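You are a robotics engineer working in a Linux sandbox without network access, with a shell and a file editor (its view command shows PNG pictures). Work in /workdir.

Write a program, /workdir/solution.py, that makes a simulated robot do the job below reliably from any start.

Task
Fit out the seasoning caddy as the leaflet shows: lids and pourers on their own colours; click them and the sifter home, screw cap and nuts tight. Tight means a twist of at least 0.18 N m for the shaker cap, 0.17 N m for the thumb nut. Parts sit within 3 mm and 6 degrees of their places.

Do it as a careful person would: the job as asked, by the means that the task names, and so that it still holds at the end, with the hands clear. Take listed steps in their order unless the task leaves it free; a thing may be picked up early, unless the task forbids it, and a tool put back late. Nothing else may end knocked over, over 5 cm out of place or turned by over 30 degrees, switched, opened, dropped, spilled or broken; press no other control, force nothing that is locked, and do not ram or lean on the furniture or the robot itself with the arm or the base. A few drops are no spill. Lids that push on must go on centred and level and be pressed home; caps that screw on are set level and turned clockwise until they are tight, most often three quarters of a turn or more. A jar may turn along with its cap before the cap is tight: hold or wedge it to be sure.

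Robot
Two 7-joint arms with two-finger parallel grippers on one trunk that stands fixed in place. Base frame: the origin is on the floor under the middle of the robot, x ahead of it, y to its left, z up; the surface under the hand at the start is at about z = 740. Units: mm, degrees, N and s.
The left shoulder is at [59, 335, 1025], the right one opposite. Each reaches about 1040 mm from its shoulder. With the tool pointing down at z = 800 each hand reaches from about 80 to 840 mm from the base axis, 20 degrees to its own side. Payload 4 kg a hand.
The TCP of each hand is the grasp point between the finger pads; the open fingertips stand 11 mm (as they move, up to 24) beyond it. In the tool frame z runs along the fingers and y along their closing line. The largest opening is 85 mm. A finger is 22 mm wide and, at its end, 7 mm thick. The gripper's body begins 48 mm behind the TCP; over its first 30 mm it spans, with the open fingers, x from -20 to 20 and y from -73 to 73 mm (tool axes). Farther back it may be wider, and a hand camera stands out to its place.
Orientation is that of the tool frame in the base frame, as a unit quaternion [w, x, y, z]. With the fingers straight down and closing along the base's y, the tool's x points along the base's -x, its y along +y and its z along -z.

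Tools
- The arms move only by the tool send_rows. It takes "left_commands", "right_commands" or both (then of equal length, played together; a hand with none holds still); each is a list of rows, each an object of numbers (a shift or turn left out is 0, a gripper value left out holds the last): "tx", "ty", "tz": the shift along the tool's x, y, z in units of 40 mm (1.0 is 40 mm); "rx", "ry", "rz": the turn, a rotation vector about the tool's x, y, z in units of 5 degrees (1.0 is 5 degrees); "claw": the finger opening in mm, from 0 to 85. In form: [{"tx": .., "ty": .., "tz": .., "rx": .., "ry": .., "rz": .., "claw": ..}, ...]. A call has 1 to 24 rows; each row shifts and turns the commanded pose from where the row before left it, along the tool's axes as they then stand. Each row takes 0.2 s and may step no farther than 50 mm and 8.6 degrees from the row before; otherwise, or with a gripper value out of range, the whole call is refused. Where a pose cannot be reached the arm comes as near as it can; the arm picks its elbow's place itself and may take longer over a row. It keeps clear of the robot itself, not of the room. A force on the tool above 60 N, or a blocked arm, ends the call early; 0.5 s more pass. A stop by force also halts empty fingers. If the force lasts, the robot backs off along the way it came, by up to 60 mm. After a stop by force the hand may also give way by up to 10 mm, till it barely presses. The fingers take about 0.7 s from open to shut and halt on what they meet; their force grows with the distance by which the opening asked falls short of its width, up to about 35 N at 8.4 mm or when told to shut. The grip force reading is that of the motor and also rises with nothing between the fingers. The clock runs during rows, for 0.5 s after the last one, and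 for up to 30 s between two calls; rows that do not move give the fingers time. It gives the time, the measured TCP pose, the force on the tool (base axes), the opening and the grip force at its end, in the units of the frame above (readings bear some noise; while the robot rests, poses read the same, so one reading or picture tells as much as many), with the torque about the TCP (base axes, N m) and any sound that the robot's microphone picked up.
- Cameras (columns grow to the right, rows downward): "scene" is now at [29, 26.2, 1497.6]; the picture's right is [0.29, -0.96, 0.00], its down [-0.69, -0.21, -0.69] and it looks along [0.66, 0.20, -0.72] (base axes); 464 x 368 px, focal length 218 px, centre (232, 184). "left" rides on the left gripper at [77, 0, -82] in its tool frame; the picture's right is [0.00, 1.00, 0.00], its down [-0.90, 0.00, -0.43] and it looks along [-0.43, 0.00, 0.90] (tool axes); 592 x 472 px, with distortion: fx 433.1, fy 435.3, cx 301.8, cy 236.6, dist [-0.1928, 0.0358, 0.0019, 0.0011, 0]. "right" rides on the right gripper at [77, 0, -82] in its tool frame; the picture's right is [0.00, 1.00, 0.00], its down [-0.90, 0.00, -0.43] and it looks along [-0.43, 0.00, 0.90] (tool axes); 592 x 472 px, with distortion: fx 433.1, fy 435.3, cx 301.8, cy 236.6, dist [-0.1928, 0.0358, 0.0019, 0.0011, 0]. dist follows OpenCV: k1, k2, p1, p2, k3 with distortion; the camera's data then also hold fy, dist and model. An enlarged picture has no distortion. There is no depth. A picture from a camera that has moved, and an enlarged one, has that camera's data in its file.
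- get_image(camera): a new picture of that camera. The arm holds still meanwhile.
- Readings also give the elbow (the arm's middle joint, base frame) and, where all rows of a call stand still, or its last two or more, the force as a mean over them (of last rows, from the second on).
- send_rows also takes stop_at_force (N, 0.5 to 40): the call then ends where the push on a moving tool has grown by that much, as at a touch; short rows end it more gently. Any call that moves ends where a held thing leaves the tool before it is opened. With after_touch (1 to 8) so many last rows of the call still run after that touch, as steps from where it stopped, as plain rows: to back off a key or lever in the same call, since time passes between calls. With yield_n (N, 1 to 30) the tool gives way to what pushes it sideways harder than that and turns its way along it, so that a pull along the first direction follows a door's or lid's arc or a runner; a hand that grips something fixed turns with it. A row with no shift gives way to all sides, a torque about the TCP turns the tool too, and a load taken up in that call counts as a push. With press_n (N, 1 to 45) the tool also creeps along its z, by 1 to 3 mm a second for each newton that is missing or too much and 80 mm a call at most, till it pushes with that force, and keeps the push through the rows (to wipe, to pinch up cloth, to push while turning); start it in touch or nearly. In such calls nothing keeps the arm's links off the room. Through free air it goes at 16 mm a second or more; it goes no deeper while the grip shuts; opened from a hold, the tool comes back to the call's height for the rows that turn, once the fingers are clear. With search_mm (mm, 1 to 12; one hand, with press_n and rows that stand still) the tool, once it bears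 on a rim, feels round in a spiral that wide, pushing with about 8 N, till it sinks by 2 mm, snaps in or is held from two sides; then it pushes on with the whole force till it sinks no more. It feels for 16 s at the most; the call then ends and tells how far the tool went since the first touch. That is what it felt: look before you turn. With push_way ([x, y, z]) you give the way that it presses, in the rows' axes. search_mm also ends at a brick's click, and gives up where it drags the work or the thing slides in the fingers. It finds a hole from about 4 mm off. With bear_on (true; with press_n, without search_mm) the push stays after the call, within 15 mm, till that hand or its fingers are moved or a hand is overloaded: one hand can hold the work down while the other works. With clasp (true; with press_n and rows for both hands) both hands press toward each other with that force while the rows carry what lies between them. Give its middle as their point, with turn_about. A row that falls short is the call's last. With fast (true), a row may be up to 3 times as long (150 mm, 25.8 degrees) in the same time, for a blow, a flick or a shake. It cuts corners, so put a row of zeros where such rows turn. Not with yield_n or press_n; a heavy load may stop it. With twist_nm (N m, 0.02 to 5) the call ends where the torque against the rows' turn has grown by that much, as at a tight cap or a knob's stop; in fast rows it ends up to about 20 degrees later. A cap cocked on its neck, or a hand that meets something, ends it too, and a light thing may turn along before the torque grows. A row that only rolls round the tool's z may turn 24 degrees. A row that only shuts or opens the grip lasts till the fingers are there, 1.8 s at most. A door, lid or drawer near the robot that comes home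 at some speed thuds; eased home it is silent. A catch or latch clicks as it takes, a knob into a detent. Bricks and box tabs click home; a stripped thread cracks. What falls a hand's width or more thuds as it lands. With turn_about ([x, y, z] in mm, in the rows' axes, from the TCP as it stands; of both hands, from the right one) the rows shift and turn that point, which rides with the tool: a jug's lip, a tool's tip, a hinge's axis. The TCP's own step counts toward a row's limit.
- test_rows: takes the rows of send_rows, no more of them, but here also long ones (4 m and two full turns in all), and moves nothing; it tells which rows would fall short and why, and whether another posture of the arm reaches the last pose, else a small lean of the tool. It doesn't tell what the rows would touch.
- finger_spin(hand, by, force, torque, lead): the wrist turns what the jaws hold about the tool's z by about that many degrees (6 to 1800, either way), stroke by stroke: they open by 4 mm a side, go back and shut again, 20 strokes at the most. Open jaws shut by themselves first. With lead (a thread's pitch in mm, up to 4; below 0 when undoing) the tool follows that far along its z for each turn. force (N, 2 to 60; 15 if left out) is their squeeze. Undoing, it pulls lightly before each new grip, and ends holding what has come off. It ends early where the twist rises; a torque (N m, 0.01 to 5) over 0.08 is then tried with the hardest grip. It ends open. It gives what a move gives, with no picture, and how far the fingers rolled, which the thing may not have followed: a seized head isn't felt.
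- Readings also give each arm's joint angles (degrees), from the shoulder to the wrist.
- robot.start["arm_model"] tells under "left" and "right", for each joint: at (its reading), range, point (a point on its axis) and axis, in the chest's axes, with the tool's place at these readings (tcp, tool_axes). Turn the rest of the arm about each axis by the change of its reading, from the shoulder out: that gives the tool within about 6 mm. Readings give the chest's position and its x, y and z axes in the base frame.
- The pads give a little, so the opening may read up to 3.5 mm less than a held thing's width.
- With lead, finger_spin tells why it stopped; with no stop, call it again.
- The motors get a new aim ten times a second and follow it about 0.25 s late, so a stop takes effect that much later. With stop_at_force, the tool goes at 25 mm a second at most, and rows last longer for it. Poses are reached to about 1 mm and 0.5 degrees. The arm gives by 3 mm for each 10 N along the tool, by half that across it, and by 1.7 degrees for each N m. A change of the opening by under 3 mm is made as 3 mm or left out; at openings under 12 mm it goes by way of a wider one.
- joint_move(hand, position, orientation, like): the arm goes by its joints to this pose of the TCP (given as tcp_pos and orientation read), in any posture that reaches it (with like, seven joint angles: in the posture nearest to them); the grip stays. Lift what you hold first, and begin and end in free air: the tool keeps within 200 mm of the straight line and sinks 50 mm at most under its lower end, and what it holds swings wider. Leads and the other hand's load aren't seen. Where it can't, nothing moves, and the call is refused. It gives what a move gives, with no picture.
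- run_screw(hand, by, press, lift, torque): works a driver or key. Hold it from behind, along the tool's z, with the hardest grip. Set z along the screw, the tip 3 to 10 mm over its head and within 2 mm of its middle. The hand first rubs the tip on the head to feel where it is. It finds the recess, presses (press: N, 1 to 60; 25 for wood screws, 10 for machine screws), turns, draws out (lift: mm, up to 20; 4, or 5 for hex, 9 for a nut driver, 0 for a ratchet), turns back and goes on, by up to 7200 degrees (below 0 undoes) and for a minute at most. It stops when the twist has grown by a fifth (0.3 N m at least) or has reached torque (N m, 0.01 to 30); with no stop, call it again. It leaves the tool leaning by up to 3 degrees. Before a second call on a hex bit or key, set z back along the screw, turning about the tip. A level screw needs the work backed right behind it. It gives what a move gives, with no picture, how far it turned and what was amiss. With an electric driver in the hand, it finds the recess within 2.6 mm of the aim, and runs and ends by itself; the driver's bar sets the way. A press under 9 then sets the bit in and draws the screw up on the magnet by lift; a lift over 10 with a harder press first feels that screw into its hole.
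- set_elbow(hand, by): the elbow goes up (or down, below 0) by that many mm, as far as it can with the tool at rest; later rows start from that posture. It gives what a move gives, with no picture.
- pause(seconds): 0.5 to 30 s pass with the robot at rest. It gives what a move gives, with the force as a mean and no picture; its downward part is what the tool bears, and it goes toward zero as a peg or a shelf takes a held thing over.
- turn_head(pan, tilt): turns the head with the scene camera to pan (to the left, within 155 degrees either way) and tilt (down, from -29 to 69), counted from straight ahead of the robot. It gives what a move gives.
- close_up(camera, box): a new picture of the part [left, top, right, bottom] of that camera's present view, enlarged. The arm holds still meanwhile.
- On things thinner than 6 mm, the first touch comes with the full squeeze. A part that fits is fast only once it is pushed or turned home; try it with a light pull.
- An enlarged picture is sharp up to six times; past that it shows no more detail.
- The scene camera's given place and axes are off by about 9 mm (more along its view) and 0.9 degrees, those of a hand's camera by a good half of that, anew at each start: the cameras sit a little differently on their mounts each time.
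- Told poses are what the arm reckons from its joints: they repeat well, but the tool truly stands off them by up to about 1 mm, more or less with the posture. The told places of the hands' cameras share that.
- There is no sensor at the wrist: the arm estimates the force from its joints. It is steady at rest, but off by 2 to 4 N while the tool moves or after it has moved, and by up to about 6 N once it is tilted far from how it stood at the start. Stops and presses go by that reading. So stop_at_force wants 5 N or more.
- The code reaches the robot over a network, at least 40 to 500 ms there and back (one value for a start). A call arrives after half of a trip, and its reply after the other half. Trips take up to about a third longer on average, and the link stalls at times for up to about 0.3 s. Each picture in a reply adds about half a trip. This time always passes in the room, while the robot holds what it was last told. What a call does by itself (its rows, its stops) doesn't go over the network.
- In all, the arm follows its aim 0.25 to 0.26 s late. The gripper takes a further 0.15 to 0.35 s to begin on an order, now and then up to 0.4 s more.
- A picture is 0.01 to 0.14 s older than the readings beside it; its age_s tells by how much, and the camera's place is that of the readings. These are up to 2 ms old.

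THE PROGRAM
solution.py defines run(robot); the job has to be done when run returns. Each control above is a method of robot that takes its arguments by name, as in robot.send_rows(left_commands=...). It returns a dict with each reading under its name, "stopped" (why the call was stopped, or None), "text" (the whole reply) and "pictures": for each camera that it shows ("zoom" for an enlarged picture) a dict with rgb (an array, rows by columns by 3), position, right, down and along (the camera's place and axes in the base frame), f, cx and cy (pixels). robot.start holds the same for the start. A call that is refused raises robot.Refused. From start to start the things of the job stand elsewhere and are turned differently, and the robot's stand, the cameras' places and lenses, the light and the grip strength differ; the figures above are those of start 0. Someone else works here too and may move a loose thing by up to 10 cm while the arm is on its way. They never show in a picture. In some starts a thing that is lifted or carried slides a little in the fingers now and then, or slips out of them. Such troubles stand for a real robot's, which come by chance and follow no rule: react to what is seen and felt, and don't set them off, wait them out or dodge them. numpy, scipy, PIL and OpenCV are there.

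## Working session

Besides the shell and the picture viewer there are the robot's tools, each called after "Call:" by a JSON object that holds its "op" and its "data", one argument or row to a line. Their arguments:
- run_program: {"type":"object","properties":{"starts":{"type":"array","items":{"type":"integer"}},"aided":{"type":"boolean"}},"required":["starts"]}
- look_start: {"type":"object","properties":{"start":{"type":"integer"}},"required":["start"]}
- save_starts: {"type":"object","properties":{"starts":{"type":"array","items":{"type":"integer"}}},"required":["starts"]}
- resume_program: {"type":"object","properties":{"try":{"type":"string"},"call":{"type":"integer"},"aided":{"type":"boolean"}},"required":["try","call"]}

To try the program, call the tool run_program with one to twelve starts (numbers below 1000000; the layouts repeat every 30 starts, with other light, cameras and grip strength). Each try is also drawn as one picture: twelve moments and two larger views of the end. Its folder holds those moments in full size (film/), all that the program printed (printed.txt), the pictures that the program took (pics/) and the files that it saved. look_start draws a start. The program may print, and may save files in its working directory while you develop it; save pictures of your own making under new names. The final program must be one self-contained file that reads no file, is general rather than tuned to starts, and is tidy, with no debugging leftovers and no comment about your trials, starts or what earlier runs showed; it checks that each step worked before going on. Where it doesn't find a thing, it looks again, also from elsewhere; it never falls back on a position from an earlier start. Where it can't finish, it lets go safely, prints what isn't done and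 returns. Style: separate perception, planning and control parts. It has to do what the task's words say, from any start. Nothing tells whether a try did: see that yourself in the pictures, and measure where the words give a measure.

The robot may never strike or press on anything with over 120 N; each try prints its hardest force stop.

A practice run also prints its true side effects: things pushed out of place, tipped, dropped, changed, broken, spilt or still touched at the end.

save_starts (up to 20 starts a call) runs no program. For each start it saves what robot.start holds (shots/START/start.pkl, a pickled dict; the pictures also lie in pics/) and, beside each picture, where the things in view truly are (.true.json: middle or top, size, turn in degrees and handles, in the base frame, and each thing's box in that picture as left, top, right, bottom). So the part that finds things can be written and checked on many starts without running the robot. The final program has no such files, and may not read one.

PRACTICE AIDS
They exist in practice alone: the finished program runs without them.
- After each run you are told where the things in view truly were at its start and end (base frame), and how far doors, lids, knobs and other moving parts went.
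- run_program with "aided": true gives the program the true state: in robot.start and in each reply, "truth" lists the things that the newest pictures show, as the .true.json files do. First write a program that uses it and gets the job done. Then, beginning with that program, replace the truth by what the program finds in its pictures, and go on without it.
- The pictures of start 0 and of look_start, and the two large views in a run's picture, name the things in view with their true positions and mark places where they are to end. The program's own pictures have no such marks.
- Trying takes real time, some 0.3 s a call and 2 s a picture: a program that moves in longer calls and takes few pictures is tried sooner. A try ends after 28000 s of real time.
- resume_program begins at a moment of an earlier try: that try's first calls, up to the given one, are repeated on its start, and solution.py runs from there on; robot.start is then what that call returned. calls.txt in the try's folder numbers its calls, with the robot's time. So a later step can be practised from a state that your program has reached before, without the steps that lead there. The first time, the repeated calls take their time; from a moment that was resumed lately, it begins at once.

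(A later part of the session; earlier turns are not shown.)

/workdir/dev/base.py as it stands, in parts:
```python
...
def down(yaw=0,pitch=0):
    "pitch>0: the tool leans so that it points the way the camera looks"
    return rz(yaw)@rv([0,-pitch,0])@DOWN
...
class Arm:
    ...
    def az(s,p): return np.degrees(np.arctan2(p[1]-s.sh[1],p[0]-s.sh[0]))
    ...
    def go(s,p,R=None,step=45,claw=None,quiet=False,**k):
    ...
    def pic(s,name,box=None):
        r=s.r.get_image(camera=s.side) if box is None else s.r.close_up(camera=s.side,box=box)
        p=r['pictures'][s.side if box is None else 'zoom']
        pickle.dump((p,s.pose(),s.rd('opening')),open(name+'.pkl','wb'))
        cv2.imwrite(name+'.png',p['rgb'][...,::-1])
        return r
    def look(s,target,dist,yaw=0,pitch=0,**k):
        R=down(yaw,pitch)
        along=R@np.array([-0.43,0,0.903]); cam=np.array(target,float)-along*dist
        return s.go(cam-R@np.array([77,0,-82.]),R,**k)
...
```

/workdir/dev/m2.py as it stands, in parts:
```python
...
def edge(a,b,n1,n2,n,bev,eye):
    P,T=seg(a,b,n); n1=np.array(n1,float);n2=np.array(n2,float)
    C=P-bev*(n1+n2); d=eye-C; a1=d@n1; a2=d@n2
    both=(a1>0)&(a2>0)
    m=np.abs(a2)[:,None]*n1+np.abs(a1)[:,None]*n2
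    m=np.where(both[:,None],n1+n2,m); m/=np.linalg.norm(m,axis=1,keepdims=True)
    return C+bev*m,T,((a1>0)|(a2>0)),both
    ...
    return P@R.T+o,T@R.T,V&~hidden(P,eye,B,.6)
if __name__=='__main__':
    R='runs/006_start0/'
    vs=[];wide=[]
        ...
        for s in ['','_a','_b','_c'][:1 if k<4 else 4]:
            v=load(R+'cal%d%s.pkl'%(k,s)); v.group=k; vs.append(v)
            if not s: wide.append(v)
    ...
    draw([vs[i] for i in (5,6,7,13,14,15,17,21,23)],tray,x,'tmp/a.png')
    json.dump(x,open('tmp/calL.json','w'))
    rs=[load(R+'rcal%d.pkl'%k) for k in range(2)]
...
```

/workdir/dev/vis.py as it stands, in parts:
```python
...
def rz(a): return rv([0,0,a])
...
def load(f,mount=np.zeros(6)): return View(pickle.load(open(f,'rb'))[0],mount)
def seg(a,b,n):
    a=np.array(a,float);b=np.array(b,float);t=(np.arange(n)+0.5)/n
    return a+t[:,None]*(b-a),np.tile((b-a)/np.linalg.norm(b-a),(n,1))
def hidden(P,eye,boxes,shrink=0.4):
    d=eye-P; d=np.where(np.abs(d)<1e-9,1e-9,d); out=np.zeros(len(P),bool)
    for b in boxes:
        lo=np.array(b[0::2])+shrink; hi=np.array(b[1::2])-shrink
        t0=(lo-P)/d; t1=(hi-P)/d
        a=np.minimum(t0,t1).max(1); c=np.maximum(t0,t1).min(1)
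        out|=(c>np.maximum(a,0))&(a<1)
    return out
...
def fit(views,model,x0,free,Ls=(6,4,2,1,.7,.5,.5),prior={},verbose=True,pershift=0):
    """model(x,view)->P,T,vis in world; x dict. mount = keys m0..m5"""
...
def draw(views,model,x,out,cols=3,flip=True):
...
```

View /workdir/tmp/a.png

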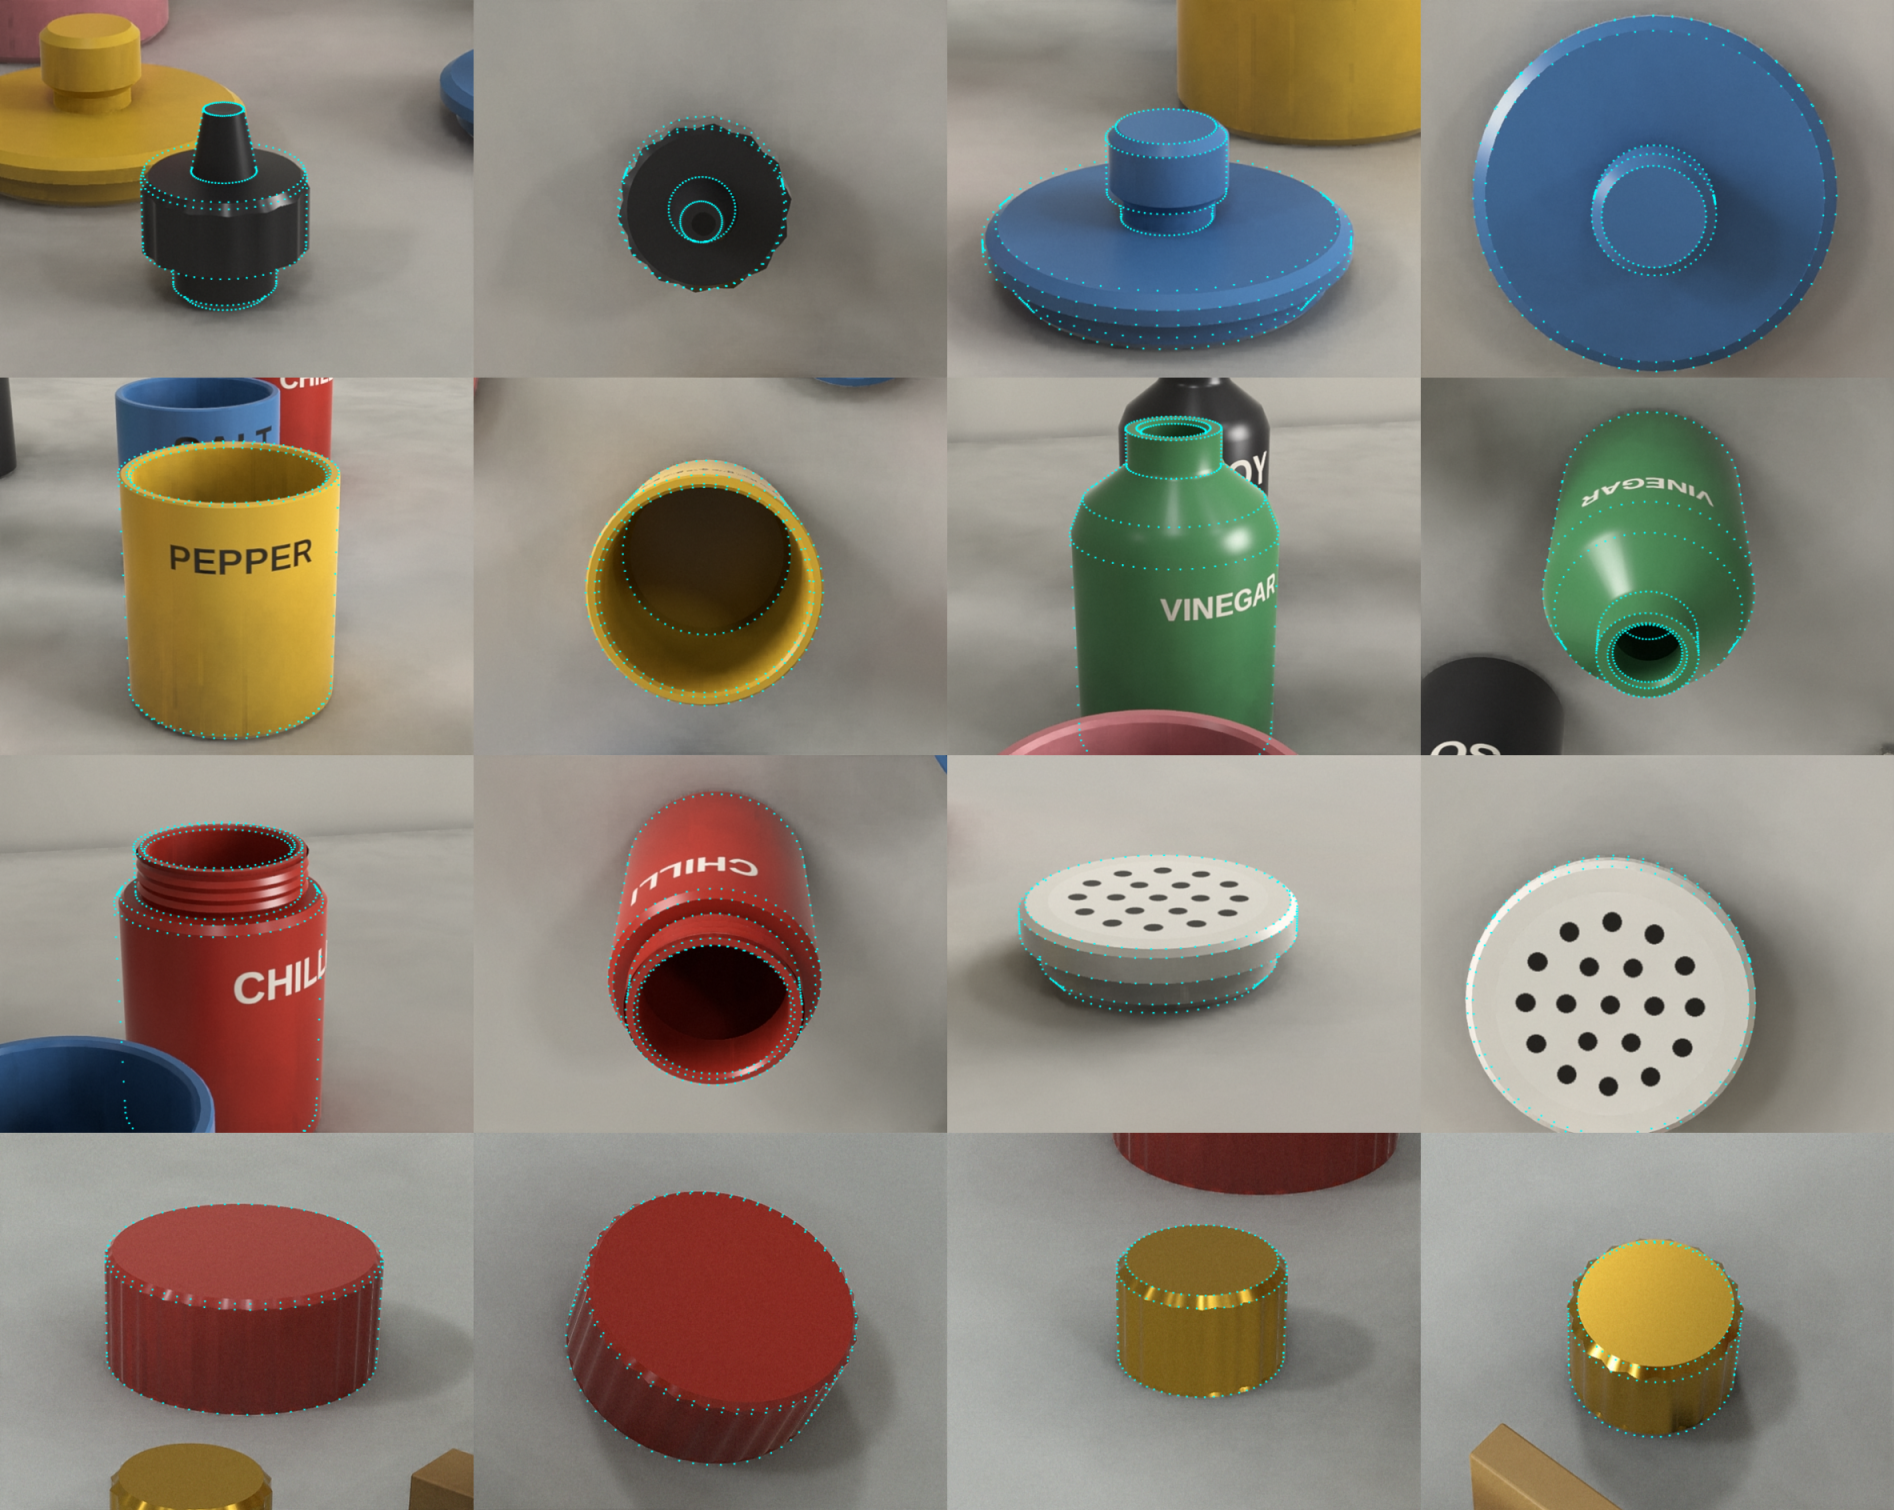

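```bash
cd /workdir; cat > dev/m4.py <<'E'
import sys; sys.path.insert(0,'dev')
from vis import *
from m2 import tray,edge,X,Y,Z
def handle(x,v):
    g=type('o',(),x); S=[];B=[]
    R=rz(g.yaw); o=np.array([g.x,g.y,740+g.z]); eye=(v.p-o)@R
    E=lambda a,b,n1,n2,n,bev=0:S.append(edge(a,b,n1,n2,n,bev,eye)[:3])
    t=g.t
    for s in (1,-1):
        B+=[(*sorted((s*g.F0,s*g.F1)),-g.Fw,g.Fw,0,g.Ft),(*sorted((s*g.U0,s*g.U1)),-t,t,3,110)]
        for k in (1,-1):
            E((s*g.F0,k*g.Fw,g.Ft),(s*g.F1,k*g.Fw,g.Ft),Z,k*Y,15); E((s*g.F0,k*g.Fw,0),(s*g.F1,k*g.Fw,0),-Z,k*Y,15)
            E((s*g.U0,k*t,5),(s*g.U0,k*t,90),-s*X,k*Y,25);E((s*g.U1,k*t,5),(s*g.U1,k*t,90),s*X,k*Y,25)
            E((s*50,k*t,g.B1),(s*95,k*t,g.B1),Z,k*Y,15);E((s*50,k*t,g.B0),(s*95,k*t,g.B0),-Z,k*Y,15)
            a=np.linspace(.1,1.47,12); S.append((np.stack([s*(g.U1-g.Rc+g.Rc*np.cos(a)),a*0+k*t,g.B1-g.Rc+g.Rc*np.sin(a)],1),np.stack([-s*np.sin(a),a*0,np.cos(a)],1),np.ones(12,bool)))
        E((s*g.F1,-g.Fw,g.Ft),(s*g.F1,g.Fw,g.Ft),Z,s*X,10);E((s*g.F0,-g.Fw,g.Ft),(s*g.F0,g.Fw,g.Ft),Z,-s*X,10)
        a=np.arange(24)*np.pi/12; S.append((np.stack([s*g.Hx+g.Hr*np.cos(a),g.Hr*np.sin(a),a*0+g.Ft],1),np.stack([-np.sin(a),np.cos(a),a*0],1),np.ones(24,bool)))
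        d=eye-[0,0,g.Gz]; d[0]=0; d/=np.linalg.norm(d); n=np.cross(X,d)*s
        S.append((*seg(n*g.Gr+[-40,0,g.Gz],n*g.Gr+[40,0,g.Gz],20),np.ones(20,bool)))
        a=np.linspace(-1,1,8); S.append((np.array([s*g.Gl,0,g.Gz])+(g.Gr-1)*(np.cos(a)[:,None]*d+np.sin(a)[:,None]*n),-np.sin(a)[:,None]*d+np.cos(a)[:,None]*n,np.ones(8,bool)))
    P=np.vstack([s[0] for s in S]);T=np.vstack([s[1] for s in S]);V=np.concatenate([s[2] for s in S])
    return P@R.T+o,T@R.T,V&~hidden(P,eye,B,.3)
if __name__=='__main__':
    R='runs/006_start0/'; M=['m%d'%i for i in range(6)]
    ml=dict(zip(M,[0,.32,7.72,.41,-.36,-.34]))
    vs=[]
    for k in range(3):
        for s in ['','_a','_b','_c']:
            v=load(R+'h%d%s.pkl'%(k,s)); v.group=k; vs.append(v)
    d=dict(F0=113,F1=163,Fw=14,Ft=3,U0=108,U1=124,t=1.5,B0=104,B1=120,Rc=22,Hx=150,Hr=3.7,Gz=112,Gr=11,Gl=45)
    x=dict(x=769,y=209,z=0,yaw=-92,**d,**ml)
    x=fit(vs[::4],handle,x,['x','y','yaw'],Ls=(6,4,3,2))
    x=fit(vs,handle,x,['x','y','yaw']+list(d),Ls=(4,3,3,2,2,1.5,1,1,.7,.5),prior={k:(v,2) for k,v in d.items()})
    draw([vs[i] for i in (0,1,2,3,5,7)],handle,x,'tmp/a.png')
    x=json.load(open('tmp/calL.json')); x.update(Sx=150,Sz=47)
    vs=[]
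    for k in range(4,9):
        for s in ['','_a','_b','_c']:
            v=load(R+'cal%d%s.pkl'%(k,s)); v.group=k; vs.append(v)
    x=fit(vs,tray,x,['Sx','Sz','Sr'],Ls=(1,.7,.5),pershift=.3)
E
time python3 dev/m4.py | cut -c1-500
```

```text
n 1098 med 0.452 x=767.46(0.06) y=209.97(0.11) yaw=-92.22(0.04)
n 2756 med 0.124 x=767.31(0.05) y=210.02(0.04) yaw=-92.24(0.01) F0=108.35(0.13) F1=162.94(0.11) Fw=13.83(0.06) Ft=3.00(0.09) U0=102.53(0.06) U1=120.52(0.07) t=1.28(0.05) B0=103.51(0.18) B1=121.18(0.09) Rc=26.72(0.42) Hx=150.09(0.09) Hr=3.88(0.06) Gz=112.27(0.13) Gr=10.90(0.08) Gl=44.61(0.16)
n 5146 med 0.122 Sx=150.18(0.07) Sz=47.15(0.18) Sr=3.01(0.04) s4_0=-0.23(0.04) s4_1=0.19(0.09) s4_2=0.22(0.12) s5_0=0.13(0.04) s5_1=-0.06(0.04) s5_2=0.05(0.10) s6_0=-0.03(0.04) s6_1=0.11(0.09) s6_2=-0.28(0.10) s7_0=-0.27(0.04) s7_1=0.01(0.06) s7_2=-0.26(0.09) s8_0=0.11(0.07) s8_1=-0.29(0.05) s8_2=0.16(0.07)
real	0m9.241s
user	0m9.637s
sys	0m0.104s
```

View /workdir/tmp/a.png

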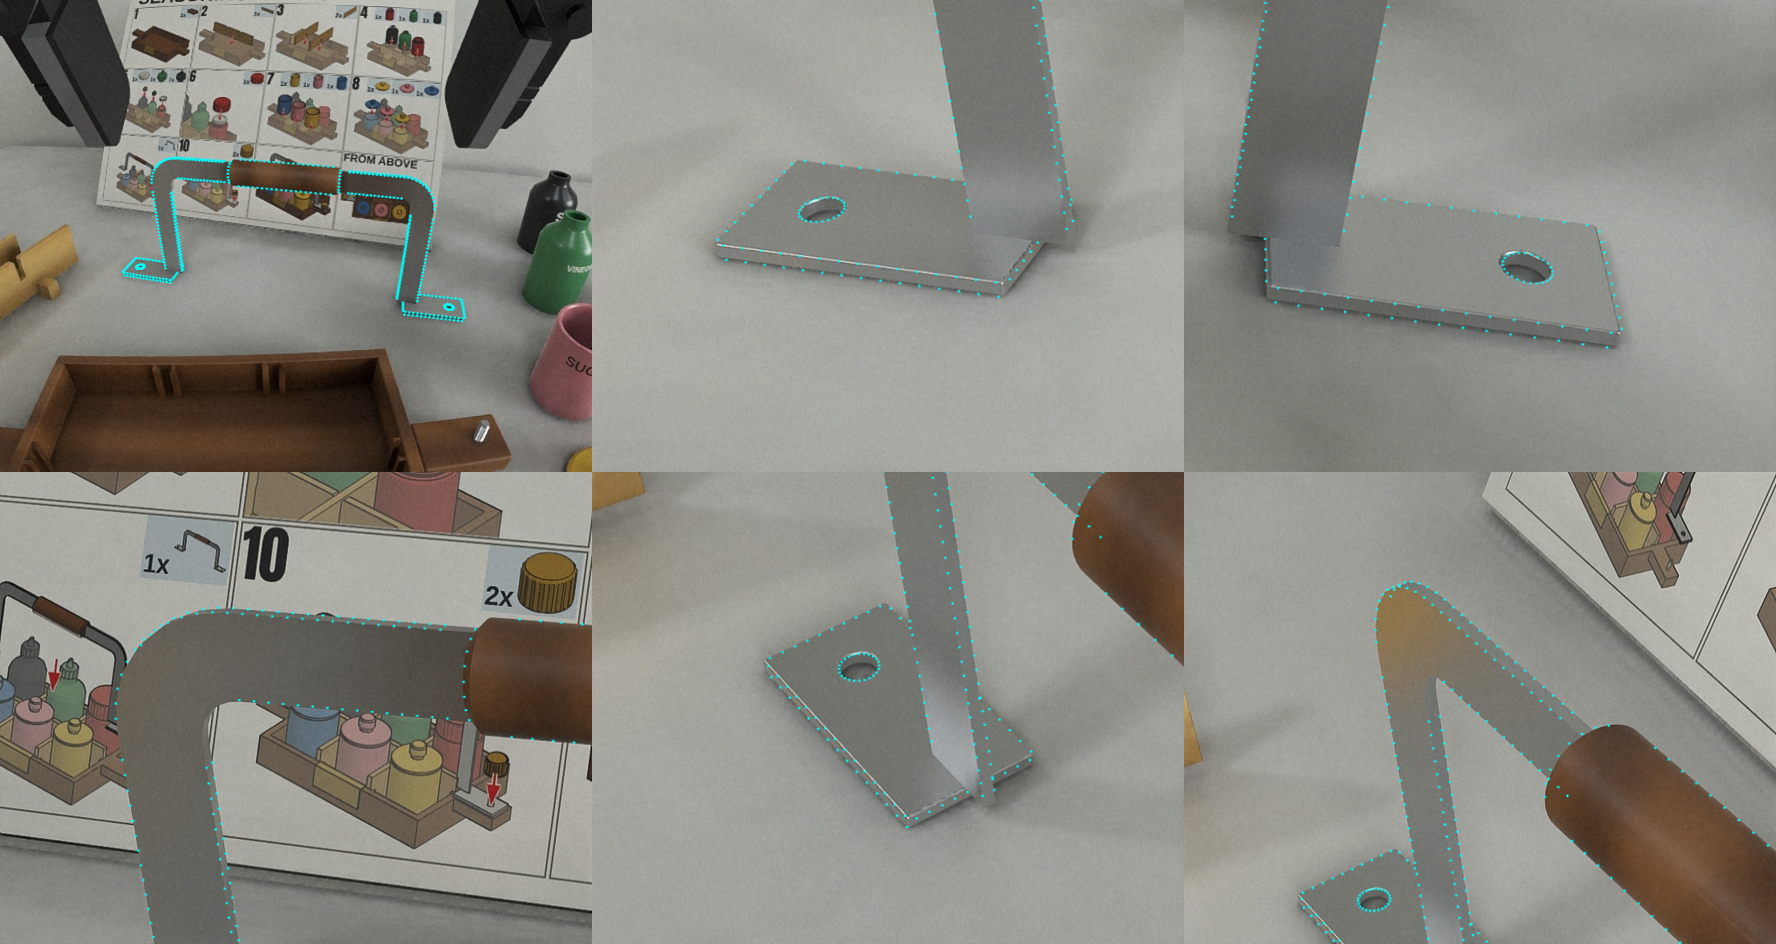

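```bash
cd /workdir; cat > dev/col.py <<'E'
import sys; sys.path.insert(0,'dev')
from vis import *
ims=[]
for s in range(1,20,2):
    d=pickle.load(open(f'shots/{s}/start.pkl','rb'))
    for c in ('left','right'): ims.append(cv2.resize(d['pictures'][c]['rgb'][::-1,::-1,::-1],None,fx=.62,fy=.62,interpolation=cv2.INTER_AREA))
cv2.imwrite('tmp/a.png',np.vstack([np.hstack(ims[i:i+5]) for i in range(0,20,5)]))
E
python3 dev/col.py
```

```text
(no output)
```

View /workdir/tmp/a.png

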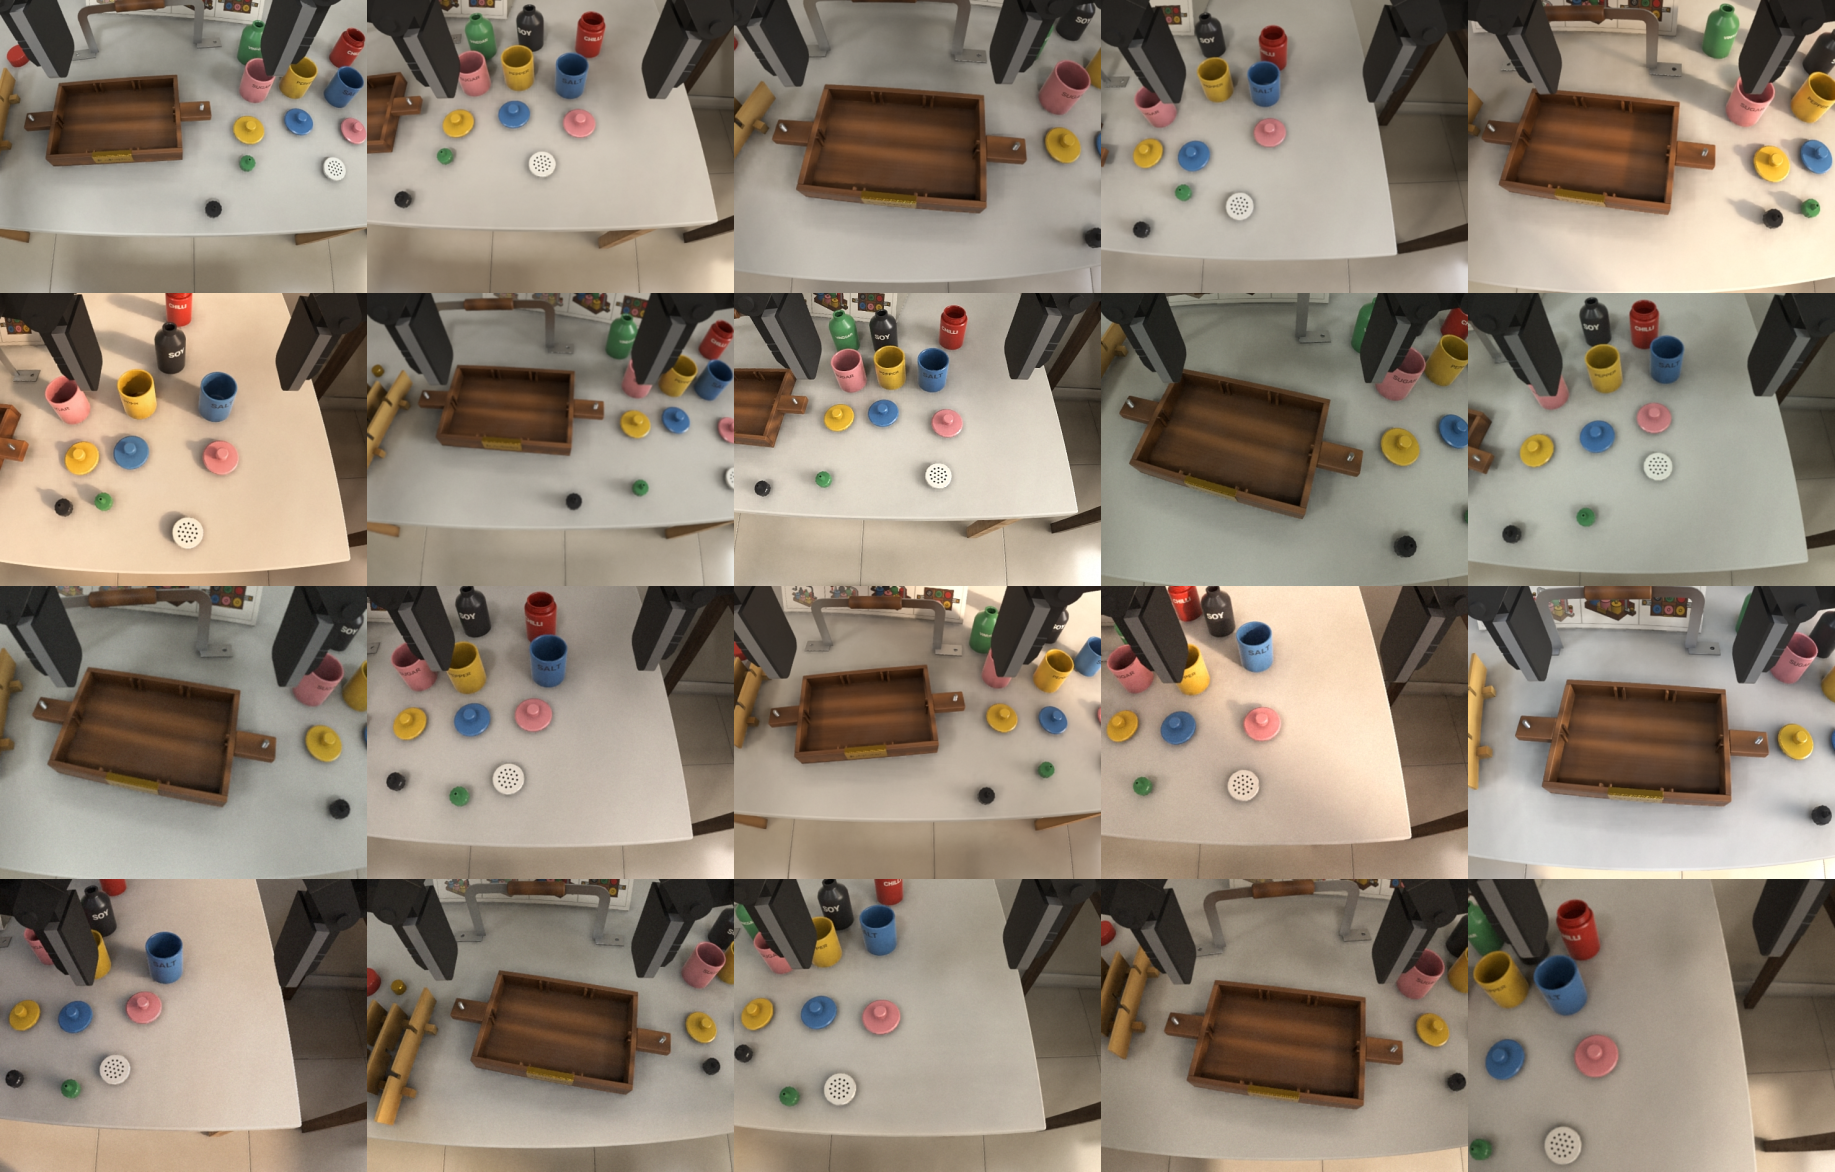

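```bash
cd /workdir; cat > dev/e5.py <<'E'
def run(robot):
    t0=time.time()
    L=Arm(robot,'left'); R=Arm(robot,'right')
    tr={t['name']:t for t in robot.start['truth']}
    json_=[]
    L.look([930,200,850],430,20,15); r=L.pic('leaf')
    for k,P in enumerate([(680,200),(560,500),(720,500)]):
        L.look([*P,740],440,180+L.az(P),-25.4); r=L.pic('sL%d'%k); json_+=r['truth']
    for k,P in enumerate([(560,-130),(780,-130)]):
        R.look([*P,740],440,180+R.az(P),-25.4); r=R.pic('sR%d'%k); json_+=r['truth']
    tr={t['name']:t for t in json_}
    pickle.dump(json_,open('truth.pkl','wb'))
    T=np.array(tr['caddy tray']['centre'])
    R.go([450,-300,1000],down(180,-20))
    k=0
    for yaw in (200,290,110,20):
        L.go([T[0],T[1],960],down(yaw)); L.pic('cal%d'%k); k+=1
    L.look(T,260,60,20); L.pic('cal4')
    L.go([500,480,1000],down(90))
    R.look(T,400,225,-50); R.pic('rcal0')
    R.look(T,380,10,15); R.pic('rcal1')
    print('real',time.time()-t0)
E
cat dev/base.py dev/e5.py > solution.py
```

```text
(no output)
```

Call:
{"op": "run_program", "data": {
  "starts": [1,2,3,4,5,6,7,8,9,10,11,12],
  "aided": true
}}

```text
start 1: the program ran to its end; ended at 50 s after 28 calls; force stops 0; side effects: none; picture: runs/007_start1/film.png
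truly, at the start (base frame, mm): caddy tray middle [605.0, 224.0, 764.0], turned -87.0 degrees; long divider middle [609.0, 454.0, 767.0], turned 6.0 degrees; short divider middle [605.0, 496.0, 767.0], turned 6.0 degrees; short divider middle [600.0, 538.0, 767.0], turned 6.0 degrees; salt pot middle [671.0, -210.0, 772.0], turned -89.0 degrees; sugar pot middle [677.0, -32.0, 772.0], turned -86.0 degrees; pepper pot middle [689.0, -115.0, 772.0], turned -81.0 degrees; soy cruet middle [789.0, -134.0, 785.0], turned -116.0 degrees; vinegar cruet middle [767.0, -37.0, 785.0], turned -86.0 degrees; chilli shaker middle [773.0, -253.0, 780.0], turned -84.0 degrees; carrying handle middle [793.0, 184.0, 801.0], turned -84.0 degrees; pot lid middle [607.0, -109.0, 753.0], turned -85.0 degrees; pot lid middle [588.0, -223.0, 753.0], turned -90.0 degrees; pot lid middle [589.0, -11.0, 753.0], turned -105.0 degrees; pourer middle [448.0, 60.0, 755.0], turned -99.0 degrees; pourer middle [523.0, 0.0, 755.0], turned -71.0 degrees
truly, at the end (base frame, mm): caddy tray middle [605.0, 224.0, 764.0], turned -87.0 degrees; long divider middle [609.0, 454.0, 767.0], turned 6.0 degrees; short divider middle [605.0, 496.0, 767.0], turned 6.0 degrees; short divider middle [600.0, 538.0, 767.0], turned 6.0 degrees; salt pot middle [671.0, -210.0, 772.0], turned -89.0 degrees; sugar pot middle [677.0, -32.0, 772.0], turned -86.0 degrees; pepper pot middle [689.0, -115.0, 772.0], turned -81.0 degrees; soy cruet middle [789.0, -134.0, 785.0], turned -116.0 degrees; vinegar cruet middle [767.0, -37.0, 785.0], turned -86.0 degrees; chilli shaker middle [773.0, -253.0, 780.0], turned -84.0 degrees; carrying handle middle [793.0, 184.0, 801.0], turned -84.0 degrees; pot lid middle [607.0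, -109.0, 753.0], turned -85.0 degrees; pot lid middle [588.0, -223.0, 753.0], turned -90.0 degrees; pot lid middle [589.0, -11.0, 753.0], turned -105.0 degrees; pourer middle [448.0, 60.0, 755.0], turned -99.0 degrees; pourer middle [523.0, 0.0, 755.0], turned -71.0 degrees
go left [ 757.6  137.2 1117.9] err [-48.7  -3.5  -5.1] [-0.06  2.23 -3.13] t 2.5 F [-0.5, 0.9, 0.5] J [ 20.  58. -13.   1.  22. 111. 146.]
go left [ 646.9  207.2 1073. ] err [-0.1  0.4 -0.5] [-0.34 -0.01  0.18] t 7.3 F [0.9, -1.3, 0.6] J [16. 22.  7. 80. -5. 53.  4.]
go left [ 527.8  489.4 1073. ] err [ 0.3 -0.8 -1.3] [-0.16 -0.39  0.02] t 10.2 F [-0.7, -1.5, 0.5] J [-3.  8. 19. 99. -6. 48.  6.]
go left [ 687.1  491.8 1073. ] err [ 0.4 -0.5 -0.9] [-0.05  0.37  0.11] t 11.8 F [-1.0, -0.2, 1.4] J [ -5.  29.  16.  68. -11.  58.   8.]
go right [ 528.6 -142.8 1073. ] err [-0.   0.1 -0.6] [-0.03  0.35 -0.39] t 16.7 F [-0.8, -0.4, -0.2] J [  8.  11. -16.  96.   5.  49.  -4.]
go right [ 747.4 -139.3 1073. ] err [ 0.  -1.2  0.5] [ 0.21  0.11 -0.14] t 19.2 F [-1.0, 1.0, -0.2] J [ 11.  40. -11.  50.   8.  65.  -4.]
go right [ 450. -300. 1000.] err [ 0.1  0.5 -0.1] [ 0.15  0.19 -0.21] t 22.3 F [-1.4, 0.4, 0.1] J [ -1.   2.  -7. 117.   3.  41.  -8.]
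go left [605. 224. 960.] err [ 0.4  1.5 -0.4] [-0.09 -0.13  0.04] t 25.0 F [0.4, -0.7, 0.4] J [ 20.  37.  17.  70. -11.  74. -23.]
go left [605. 224. 960.] err [-0.5 -0.1 -0.7] [ 0.03 -0.16 -0.05] t 28.9 F [0.3, -0.7, 0.2] J [  30.   40.   37.   71.  -24.   76. -104.]
go left [605. 224. 960.] err [ 0.  -0.1 -1. ] [ 0.09 -0.07 -0.21] t 34.2 F [-0.6, -0.8, -0.1] J [ 8. 38. -6. 70.  4. 73. 57.]
go left [605. 224. 960.] err [ 0.4 -0.4 -0.6] [-0.21 -0.15  0.04] t 37.5 F [0.1, -0.4, -0.9] J [ -3.  40. -26.  69.  17.  75. 137.]
go left [562.5 150.4 895.7] err [-0.  -0.3  0.3] [ 0.07 -0.32  0.07] t 39.6 F [-0.3, 0.9, 0.8] J [27. 38. -7. 84. 28. 61. 73.]
go left [ 500.  480. 1000.] err [ 0.   0.9 -1.1] [-0.08 -0.08 -0.16] t 42.0 F [-0.1, -1.6, 0.8] J [-22.  24.  -4.  85.   2.  71. 108.]
go right [ 496.9  115.9 1016.2] err [ 0.4 -1.2 -0.2] [ 0.13  0.14 -0.04] t 45.4 F [-1.3, 0.4, -0.2] J [ 47.  20.   2. 110.  20.  -0. -21.]
go right [456.3 197.8 993.9] err [ 0.7 -1.5  0.1] [-0.05  0.12 -0.05] t 49.9 F [-1.3, -0.4, -0.2] J [ 43.  49. -40.  52.  42.  81. 115.]
real 49.90427255630493

start 2: the program ran to its end; ended at 58 s after 28 calls; force stops 0; side effects: none; picture: runs/007_start2/film.png
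truly, at the start (base frame, mm): caddy tray middle [613.0, 217.0, 764.0], turned -87.0 degrees; long divider middle [578.0, 445.0, 767.0], turned 8.0 degrees; short divider middle [573.0, 487.0, 767.0], turned 8.0 degrees; short divider middle [567.0, 529.0, 767.0], turned 8.0 degrees; salt pot middle [667.0, -221.0, 772.0], turned -90.0 degrees; sugar pot middle [710.0, -2.0, 772.0], turned -108.0 degrees; pepper pot middle [674.0, -100.0, 772.0], turned -111.0 degrees; soy cruet middle [772.0, -123.0, 785.0], turned -87.0 degrees; vinegar cruet middle [813.0, -43.0, 785.0], turned -111.0 degrees; chilli shaker middle [770.0, -236.0, 780.0], turned -109.0 degrees; carrying handle middle [781.0, 190.0, 801.0], turned -92.0 degrees; pot lid middle [582.0, -114.0, 753.0], turned -96.0 degrees; pot lid middle [571.0, -227.0, 753.0], turned -91.0 degrees; pot lid middle [623.0, -5.0, 753.0], turned -100.0 degrees; pourer middle [532.0, -11.0, 755.0], turned -65.0 degrees; pourer middle [472.0, -62.0, 755.0], turned -52.0 degrees
truly, at the end (base frame, mm): caddy tray middle [613.0, 217.0, 764.0], turned -87.0 degrees; long divider middle [578.0, 445.0, 767.0], turned 8.0 degrees; short divider middle [573.0, 487.0, 767.0], turned 8.0 degrees; short divider middle [567.0, 529.0, 767.0], turned 8.0 degrees; salt pot middle [667.0, -221.0, 772.0], turned -90.0 degrees; sugar pot middle [710.0, -2.0, 772.0], turned -108.0 degrees; pepper pot middle [674.0, -100.0, 772.0], turned -111.0 degrees; soy cruet middle [772.0, -123.0, 785.0], turned -87.0 degrees; vinegar cruet middle [813.0, -43.0, 785.0], turned -111.0 degrees; chilli shaker middle [770.0, -236.0, 780.0], turned -109.0 degrees; carrying handle middle [781.0, 190.0, 801.0], turned -92.0 degrees; pot lid middle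 [582.0, -114.0, 753.0], turned -96.0 degrees; pot lid middle [571.0, -227.0, 753.0], turned -91.0 degrees; pot lid middle [623.0, -5.0, 753.0], turned -100.0 degrees; pourer middle [532.0, -11.0, 755.0], turned -65.0 degrees; pourer middle [472.0, -62.0, 755.0], turned -52.0 degrees
go left [ 757.6  137.2 1117.9] err [-38.9   4.7 -17.3] [ 0.15  2.27 -2.99] t 3.0 F [0.1, -0.4, 2.0] J [ 19.  58. -16.   2.  24. 109. 147.]
go left [ 646.9  207.2 1073. ] err [ 0.4 -0.5 -0.5] [-0.4  -0.   -0.06] t 8.4 F [-0.2, -0.1, -0.8] J [14. 22.  4. 79. -3. 53.  3.]
go left [ 527.8  489.4 1073. ] err [ 1.9 -0.8 -1.9] [-0.31 -0.16 -0.02] t 12.0 F [-0.7, 1.0, 1.9] J [-6.  8. 16. 99. -5. 48.  5.]
go left [ 687.1  491.8 1073. ] err [-2.   1.4 -0.1] [0.24 0.05 0.06] t 14.9 F [0.4, -0.3, 0.4] J [-7. 29. 14. 69. -9. 57.  7.]
go right [ 528.6 -142.8 1073. ] err [ 0.3 -0.1  0.2] [-0.03 -0.04 -0.04] t 20.3 F [-0.6, -1.8, 0.7] J [  0.  11. -26.  96.   8.  49.  -6.]
go right [ 747.4 -139.3 1073. ] err [ 0.2  0.6 -0.4] [0.1  0.21 0.31] t 22.7 F [-0.7, -0.6, 0.2] J [  8.  41. -18.  50.  14.  66.  -6.]
go right [ 450. -300. 1000.] err [ 0.1 -0.4  0.3] [-0.13 -0.04  0.09] t 25.8 F [-0.4, 0.1, 0.5] J [-11.   2. -17. 117.   4.  41.  -9.]
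go left [613. 217. 960.] err [-1.3  1.6 -0.8] [ 0.23  0.04 -0.08] t 28.8 F [-1.2, -0.1, 1.0] J [ 18.  38.  12.  68.  -8.  74. -26.]
go left [613. 217. 960.] err [-1.5  1.5 -0.6] [-0.09  0.07 -0.37] t 33.3 F [0.0, -0.2, 2.2] J [  29.   41.   34.   69.  -22.   77. -105.]
go left [613. 217. 960.] err [-1.6  0.6 -0.9] [ 0.16  0.03 -0.05] t 39.3 F [-0.4, -1.1, -0.5] J [ 8. 39. -7. 67.  5. 74. 55.]
go left [613. 217. 960.] err [-2.  1. -1.] [ 0.07  0.25 -0.19] t 43.1 F [-1.4, -0.7, 0.8] J [ -3.  42. -29.  67.  19.  76. 136.]
go left [570.5 143.4 895.7] err [-2.5  0.6 -0.6] [ 0.16  0.01 -0.03] t 45.8 F [-1.7, 1.3, 0.4] J [ 26.  40. -10.  82.  30.  63.  72.]
go left [ 500.  480. 1000.] err [ 0.8  0.6 -0.5] [-0.08  0.08 -0.08] t 48.9 F [-0.1, -0.7, 0.8] J [-25.  24. -10.  85.   4.  71. 106.]
go right [ 504.9  108.9 1016.2] err [ 0.3 -0.3 -1. ] [-0.24  0.1  -0.06] t 52.5 F [-1.5, 0.4, -0.2] J [ 43.  21.  -1. 110.  25.   0. -24.]
go right [464.3 190.8 993.9] err [ 0.2 -0.8 -1. ] [-0.04  0.01 -0.06] t 57.6 F [0.6, -1.2, 0.2] J [ 40.  50. -45.  52.  46.  82. 114.]
real 51.86462998390198

start 3: the program ran to its end; ended at 49 s after 28 calls; force stops 0; side effects: none; picture: runs/007_start3/film.png
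truly, at the start (base frame, mm): caddy tray middle [578.0, 203.0, 764.0], turned -96.0 degrees; long divider middle [571.0, 441.0, 767.0], turned -23.0 degrees; short divider middle [588.0, 479.0, 767.0], turned -23.0 degrees; short divider middle [604.0, 518.0, 767.0], turned -23.0 degrees; salt pot middle [704.0, -239.0, 772.0], turned -92.0 degrees; sugar pot middle [662.0, -44.0, 772.0], turned -90.0 degrees; pepper pot middle [716.0, -149.0, 772.0], turned -88.0 degrees; soy cruet middle [828.0, -124.0, 785.0], turned -90.0 degrees; vinegar cruet middle [767.0, -17.0, 785.0], turned -86.0 degrees; chilli shaker middle [787.0, -255.0, 780.0], turned -122.0 degrees; carrying handle middle [759.0, 220.0, 801.0], turned -94.0 degrees; pot lid middle [576.0, -120.0, 753.0], turned -77.0 degrees; pot lid middle [620.0, -249.0, 753.0], turned -69.0 degrees; pot lid middle [581.0, -34.0, 753.0], turned -91.0 degrees; pourer middle [447.0, -50.0, 755.0], turned -93.0 degrees; pourer middle [509.0, -113.0, 755.0], turned -114.0 degrees
truly, at the end (base frame, mm): caddy tray middle [578.0, 203.0, 764.0], turned -96.0 degrees; long divider middle [571.0, 441.0, 767.0], turned -23.0 degrees; short divider middle [588.0, 479.0, 767.0], turned -23.0 degrees; short divider middle [604.0, 518.0, 767.0], turned -23.0 degrees; salt pot middle [704.0, -239.0, 772.0], turned -92.0 degrees; sugar pot middle [662.0, -44.0, 772.0], turned -90.0 degrees; pepper pot middle [716.0, -149.0, 772.0], turned -88.0 degrees; soy cruet middle [828.0, -124.0, 785.0], turned -90.0 degrees; vinegar cruet middle [767.0, -17.0, 785.0], turned -86.0 degrees; chilli shaker middle [787.0, -255.0, 780.0], turned -122.0 degrees; carrying handle middle [759.0, 220.0, 801.0], turned -94.0 degrees;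 pot lid middle [576.0, -120.0, 753.0], turned -77.0 degrees; pot lid middle [620.0, -249.0, 753.0], turned -69.0 degrees; pot lid middle [581.0, -34.0, 753.0], turned -91.0 degrees; pourer middle [447.0, -50.0, 755.0], turned -93.0 degrees; pourer middle [509.0, -113.0, 755.0], turned -114.0 degrees
go left [ 757.6  137.2 1117.9] err [-35.6   7.2 -17.8] [-0.14  1.98 -3.04] t 3.0 F [-0.8, 0.2, -0.1] J [ 19.  58. -20.   2.  28. 109. 147.]
go left [ 646.9  207.2 1073. ] err [-0.4  0.2 -0.5] [-0.33  0.02  0.67] t 7.8 F [-0.5, 0.2, 1.3] J [11. 22. -1. 79.  0. 53. -0.]
go left [ 527.8  489.4 1073. ] err [-1.9  0.   0.2] [-0.07 -0.01  0.39] t 10.0 F [-0.8, 0.1, 0.9] J [-9.  8. 12. 99. -3. 48.  3.]
go left [ 687.1  491.8 1073. ] err [-2.6  0.8  0.7] [0.14 0.03 0.5 ] t 12.3 F [1.0, -0.1, -0.2] J [-9. 28. 10. 69. -6. 57.  4.]
go right [ 528.6 -142.8 1073. ] err [ 0.1 -0.1 -0.7] [ 0.13 -0.01 -0.23] t 17.0 F [0.5, -1.5, -1.4] J [ -9.  13. -37.  96.  12.  49. -10.]
go right [ 747.4 -139.3 1073. ] err [0.2 0.4 0. ] [ 0.04 -0.03  0.16] t 18.8 F [0.2, -0.5, -0.5] J [  4.  42. -29.  49.  24.  67. -10.]
go right [ 450. -300. 1000.] err [-0.2 -0.6 -0.3] [ 0.02 -0.15 -0.11] t 21.3 F [1.0, -1.2, -0.8] J [-24.   3. -30. 117.   6.  40. -10.]
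go left [578. 203. 960.] err [0.1 0.3 0.2] [-0.09 -0.13 -0.08] t 24.2 F [-0.6, -1.0, 0.9] J [ 18.  34.   8.  75.  -5.  71. -30.]
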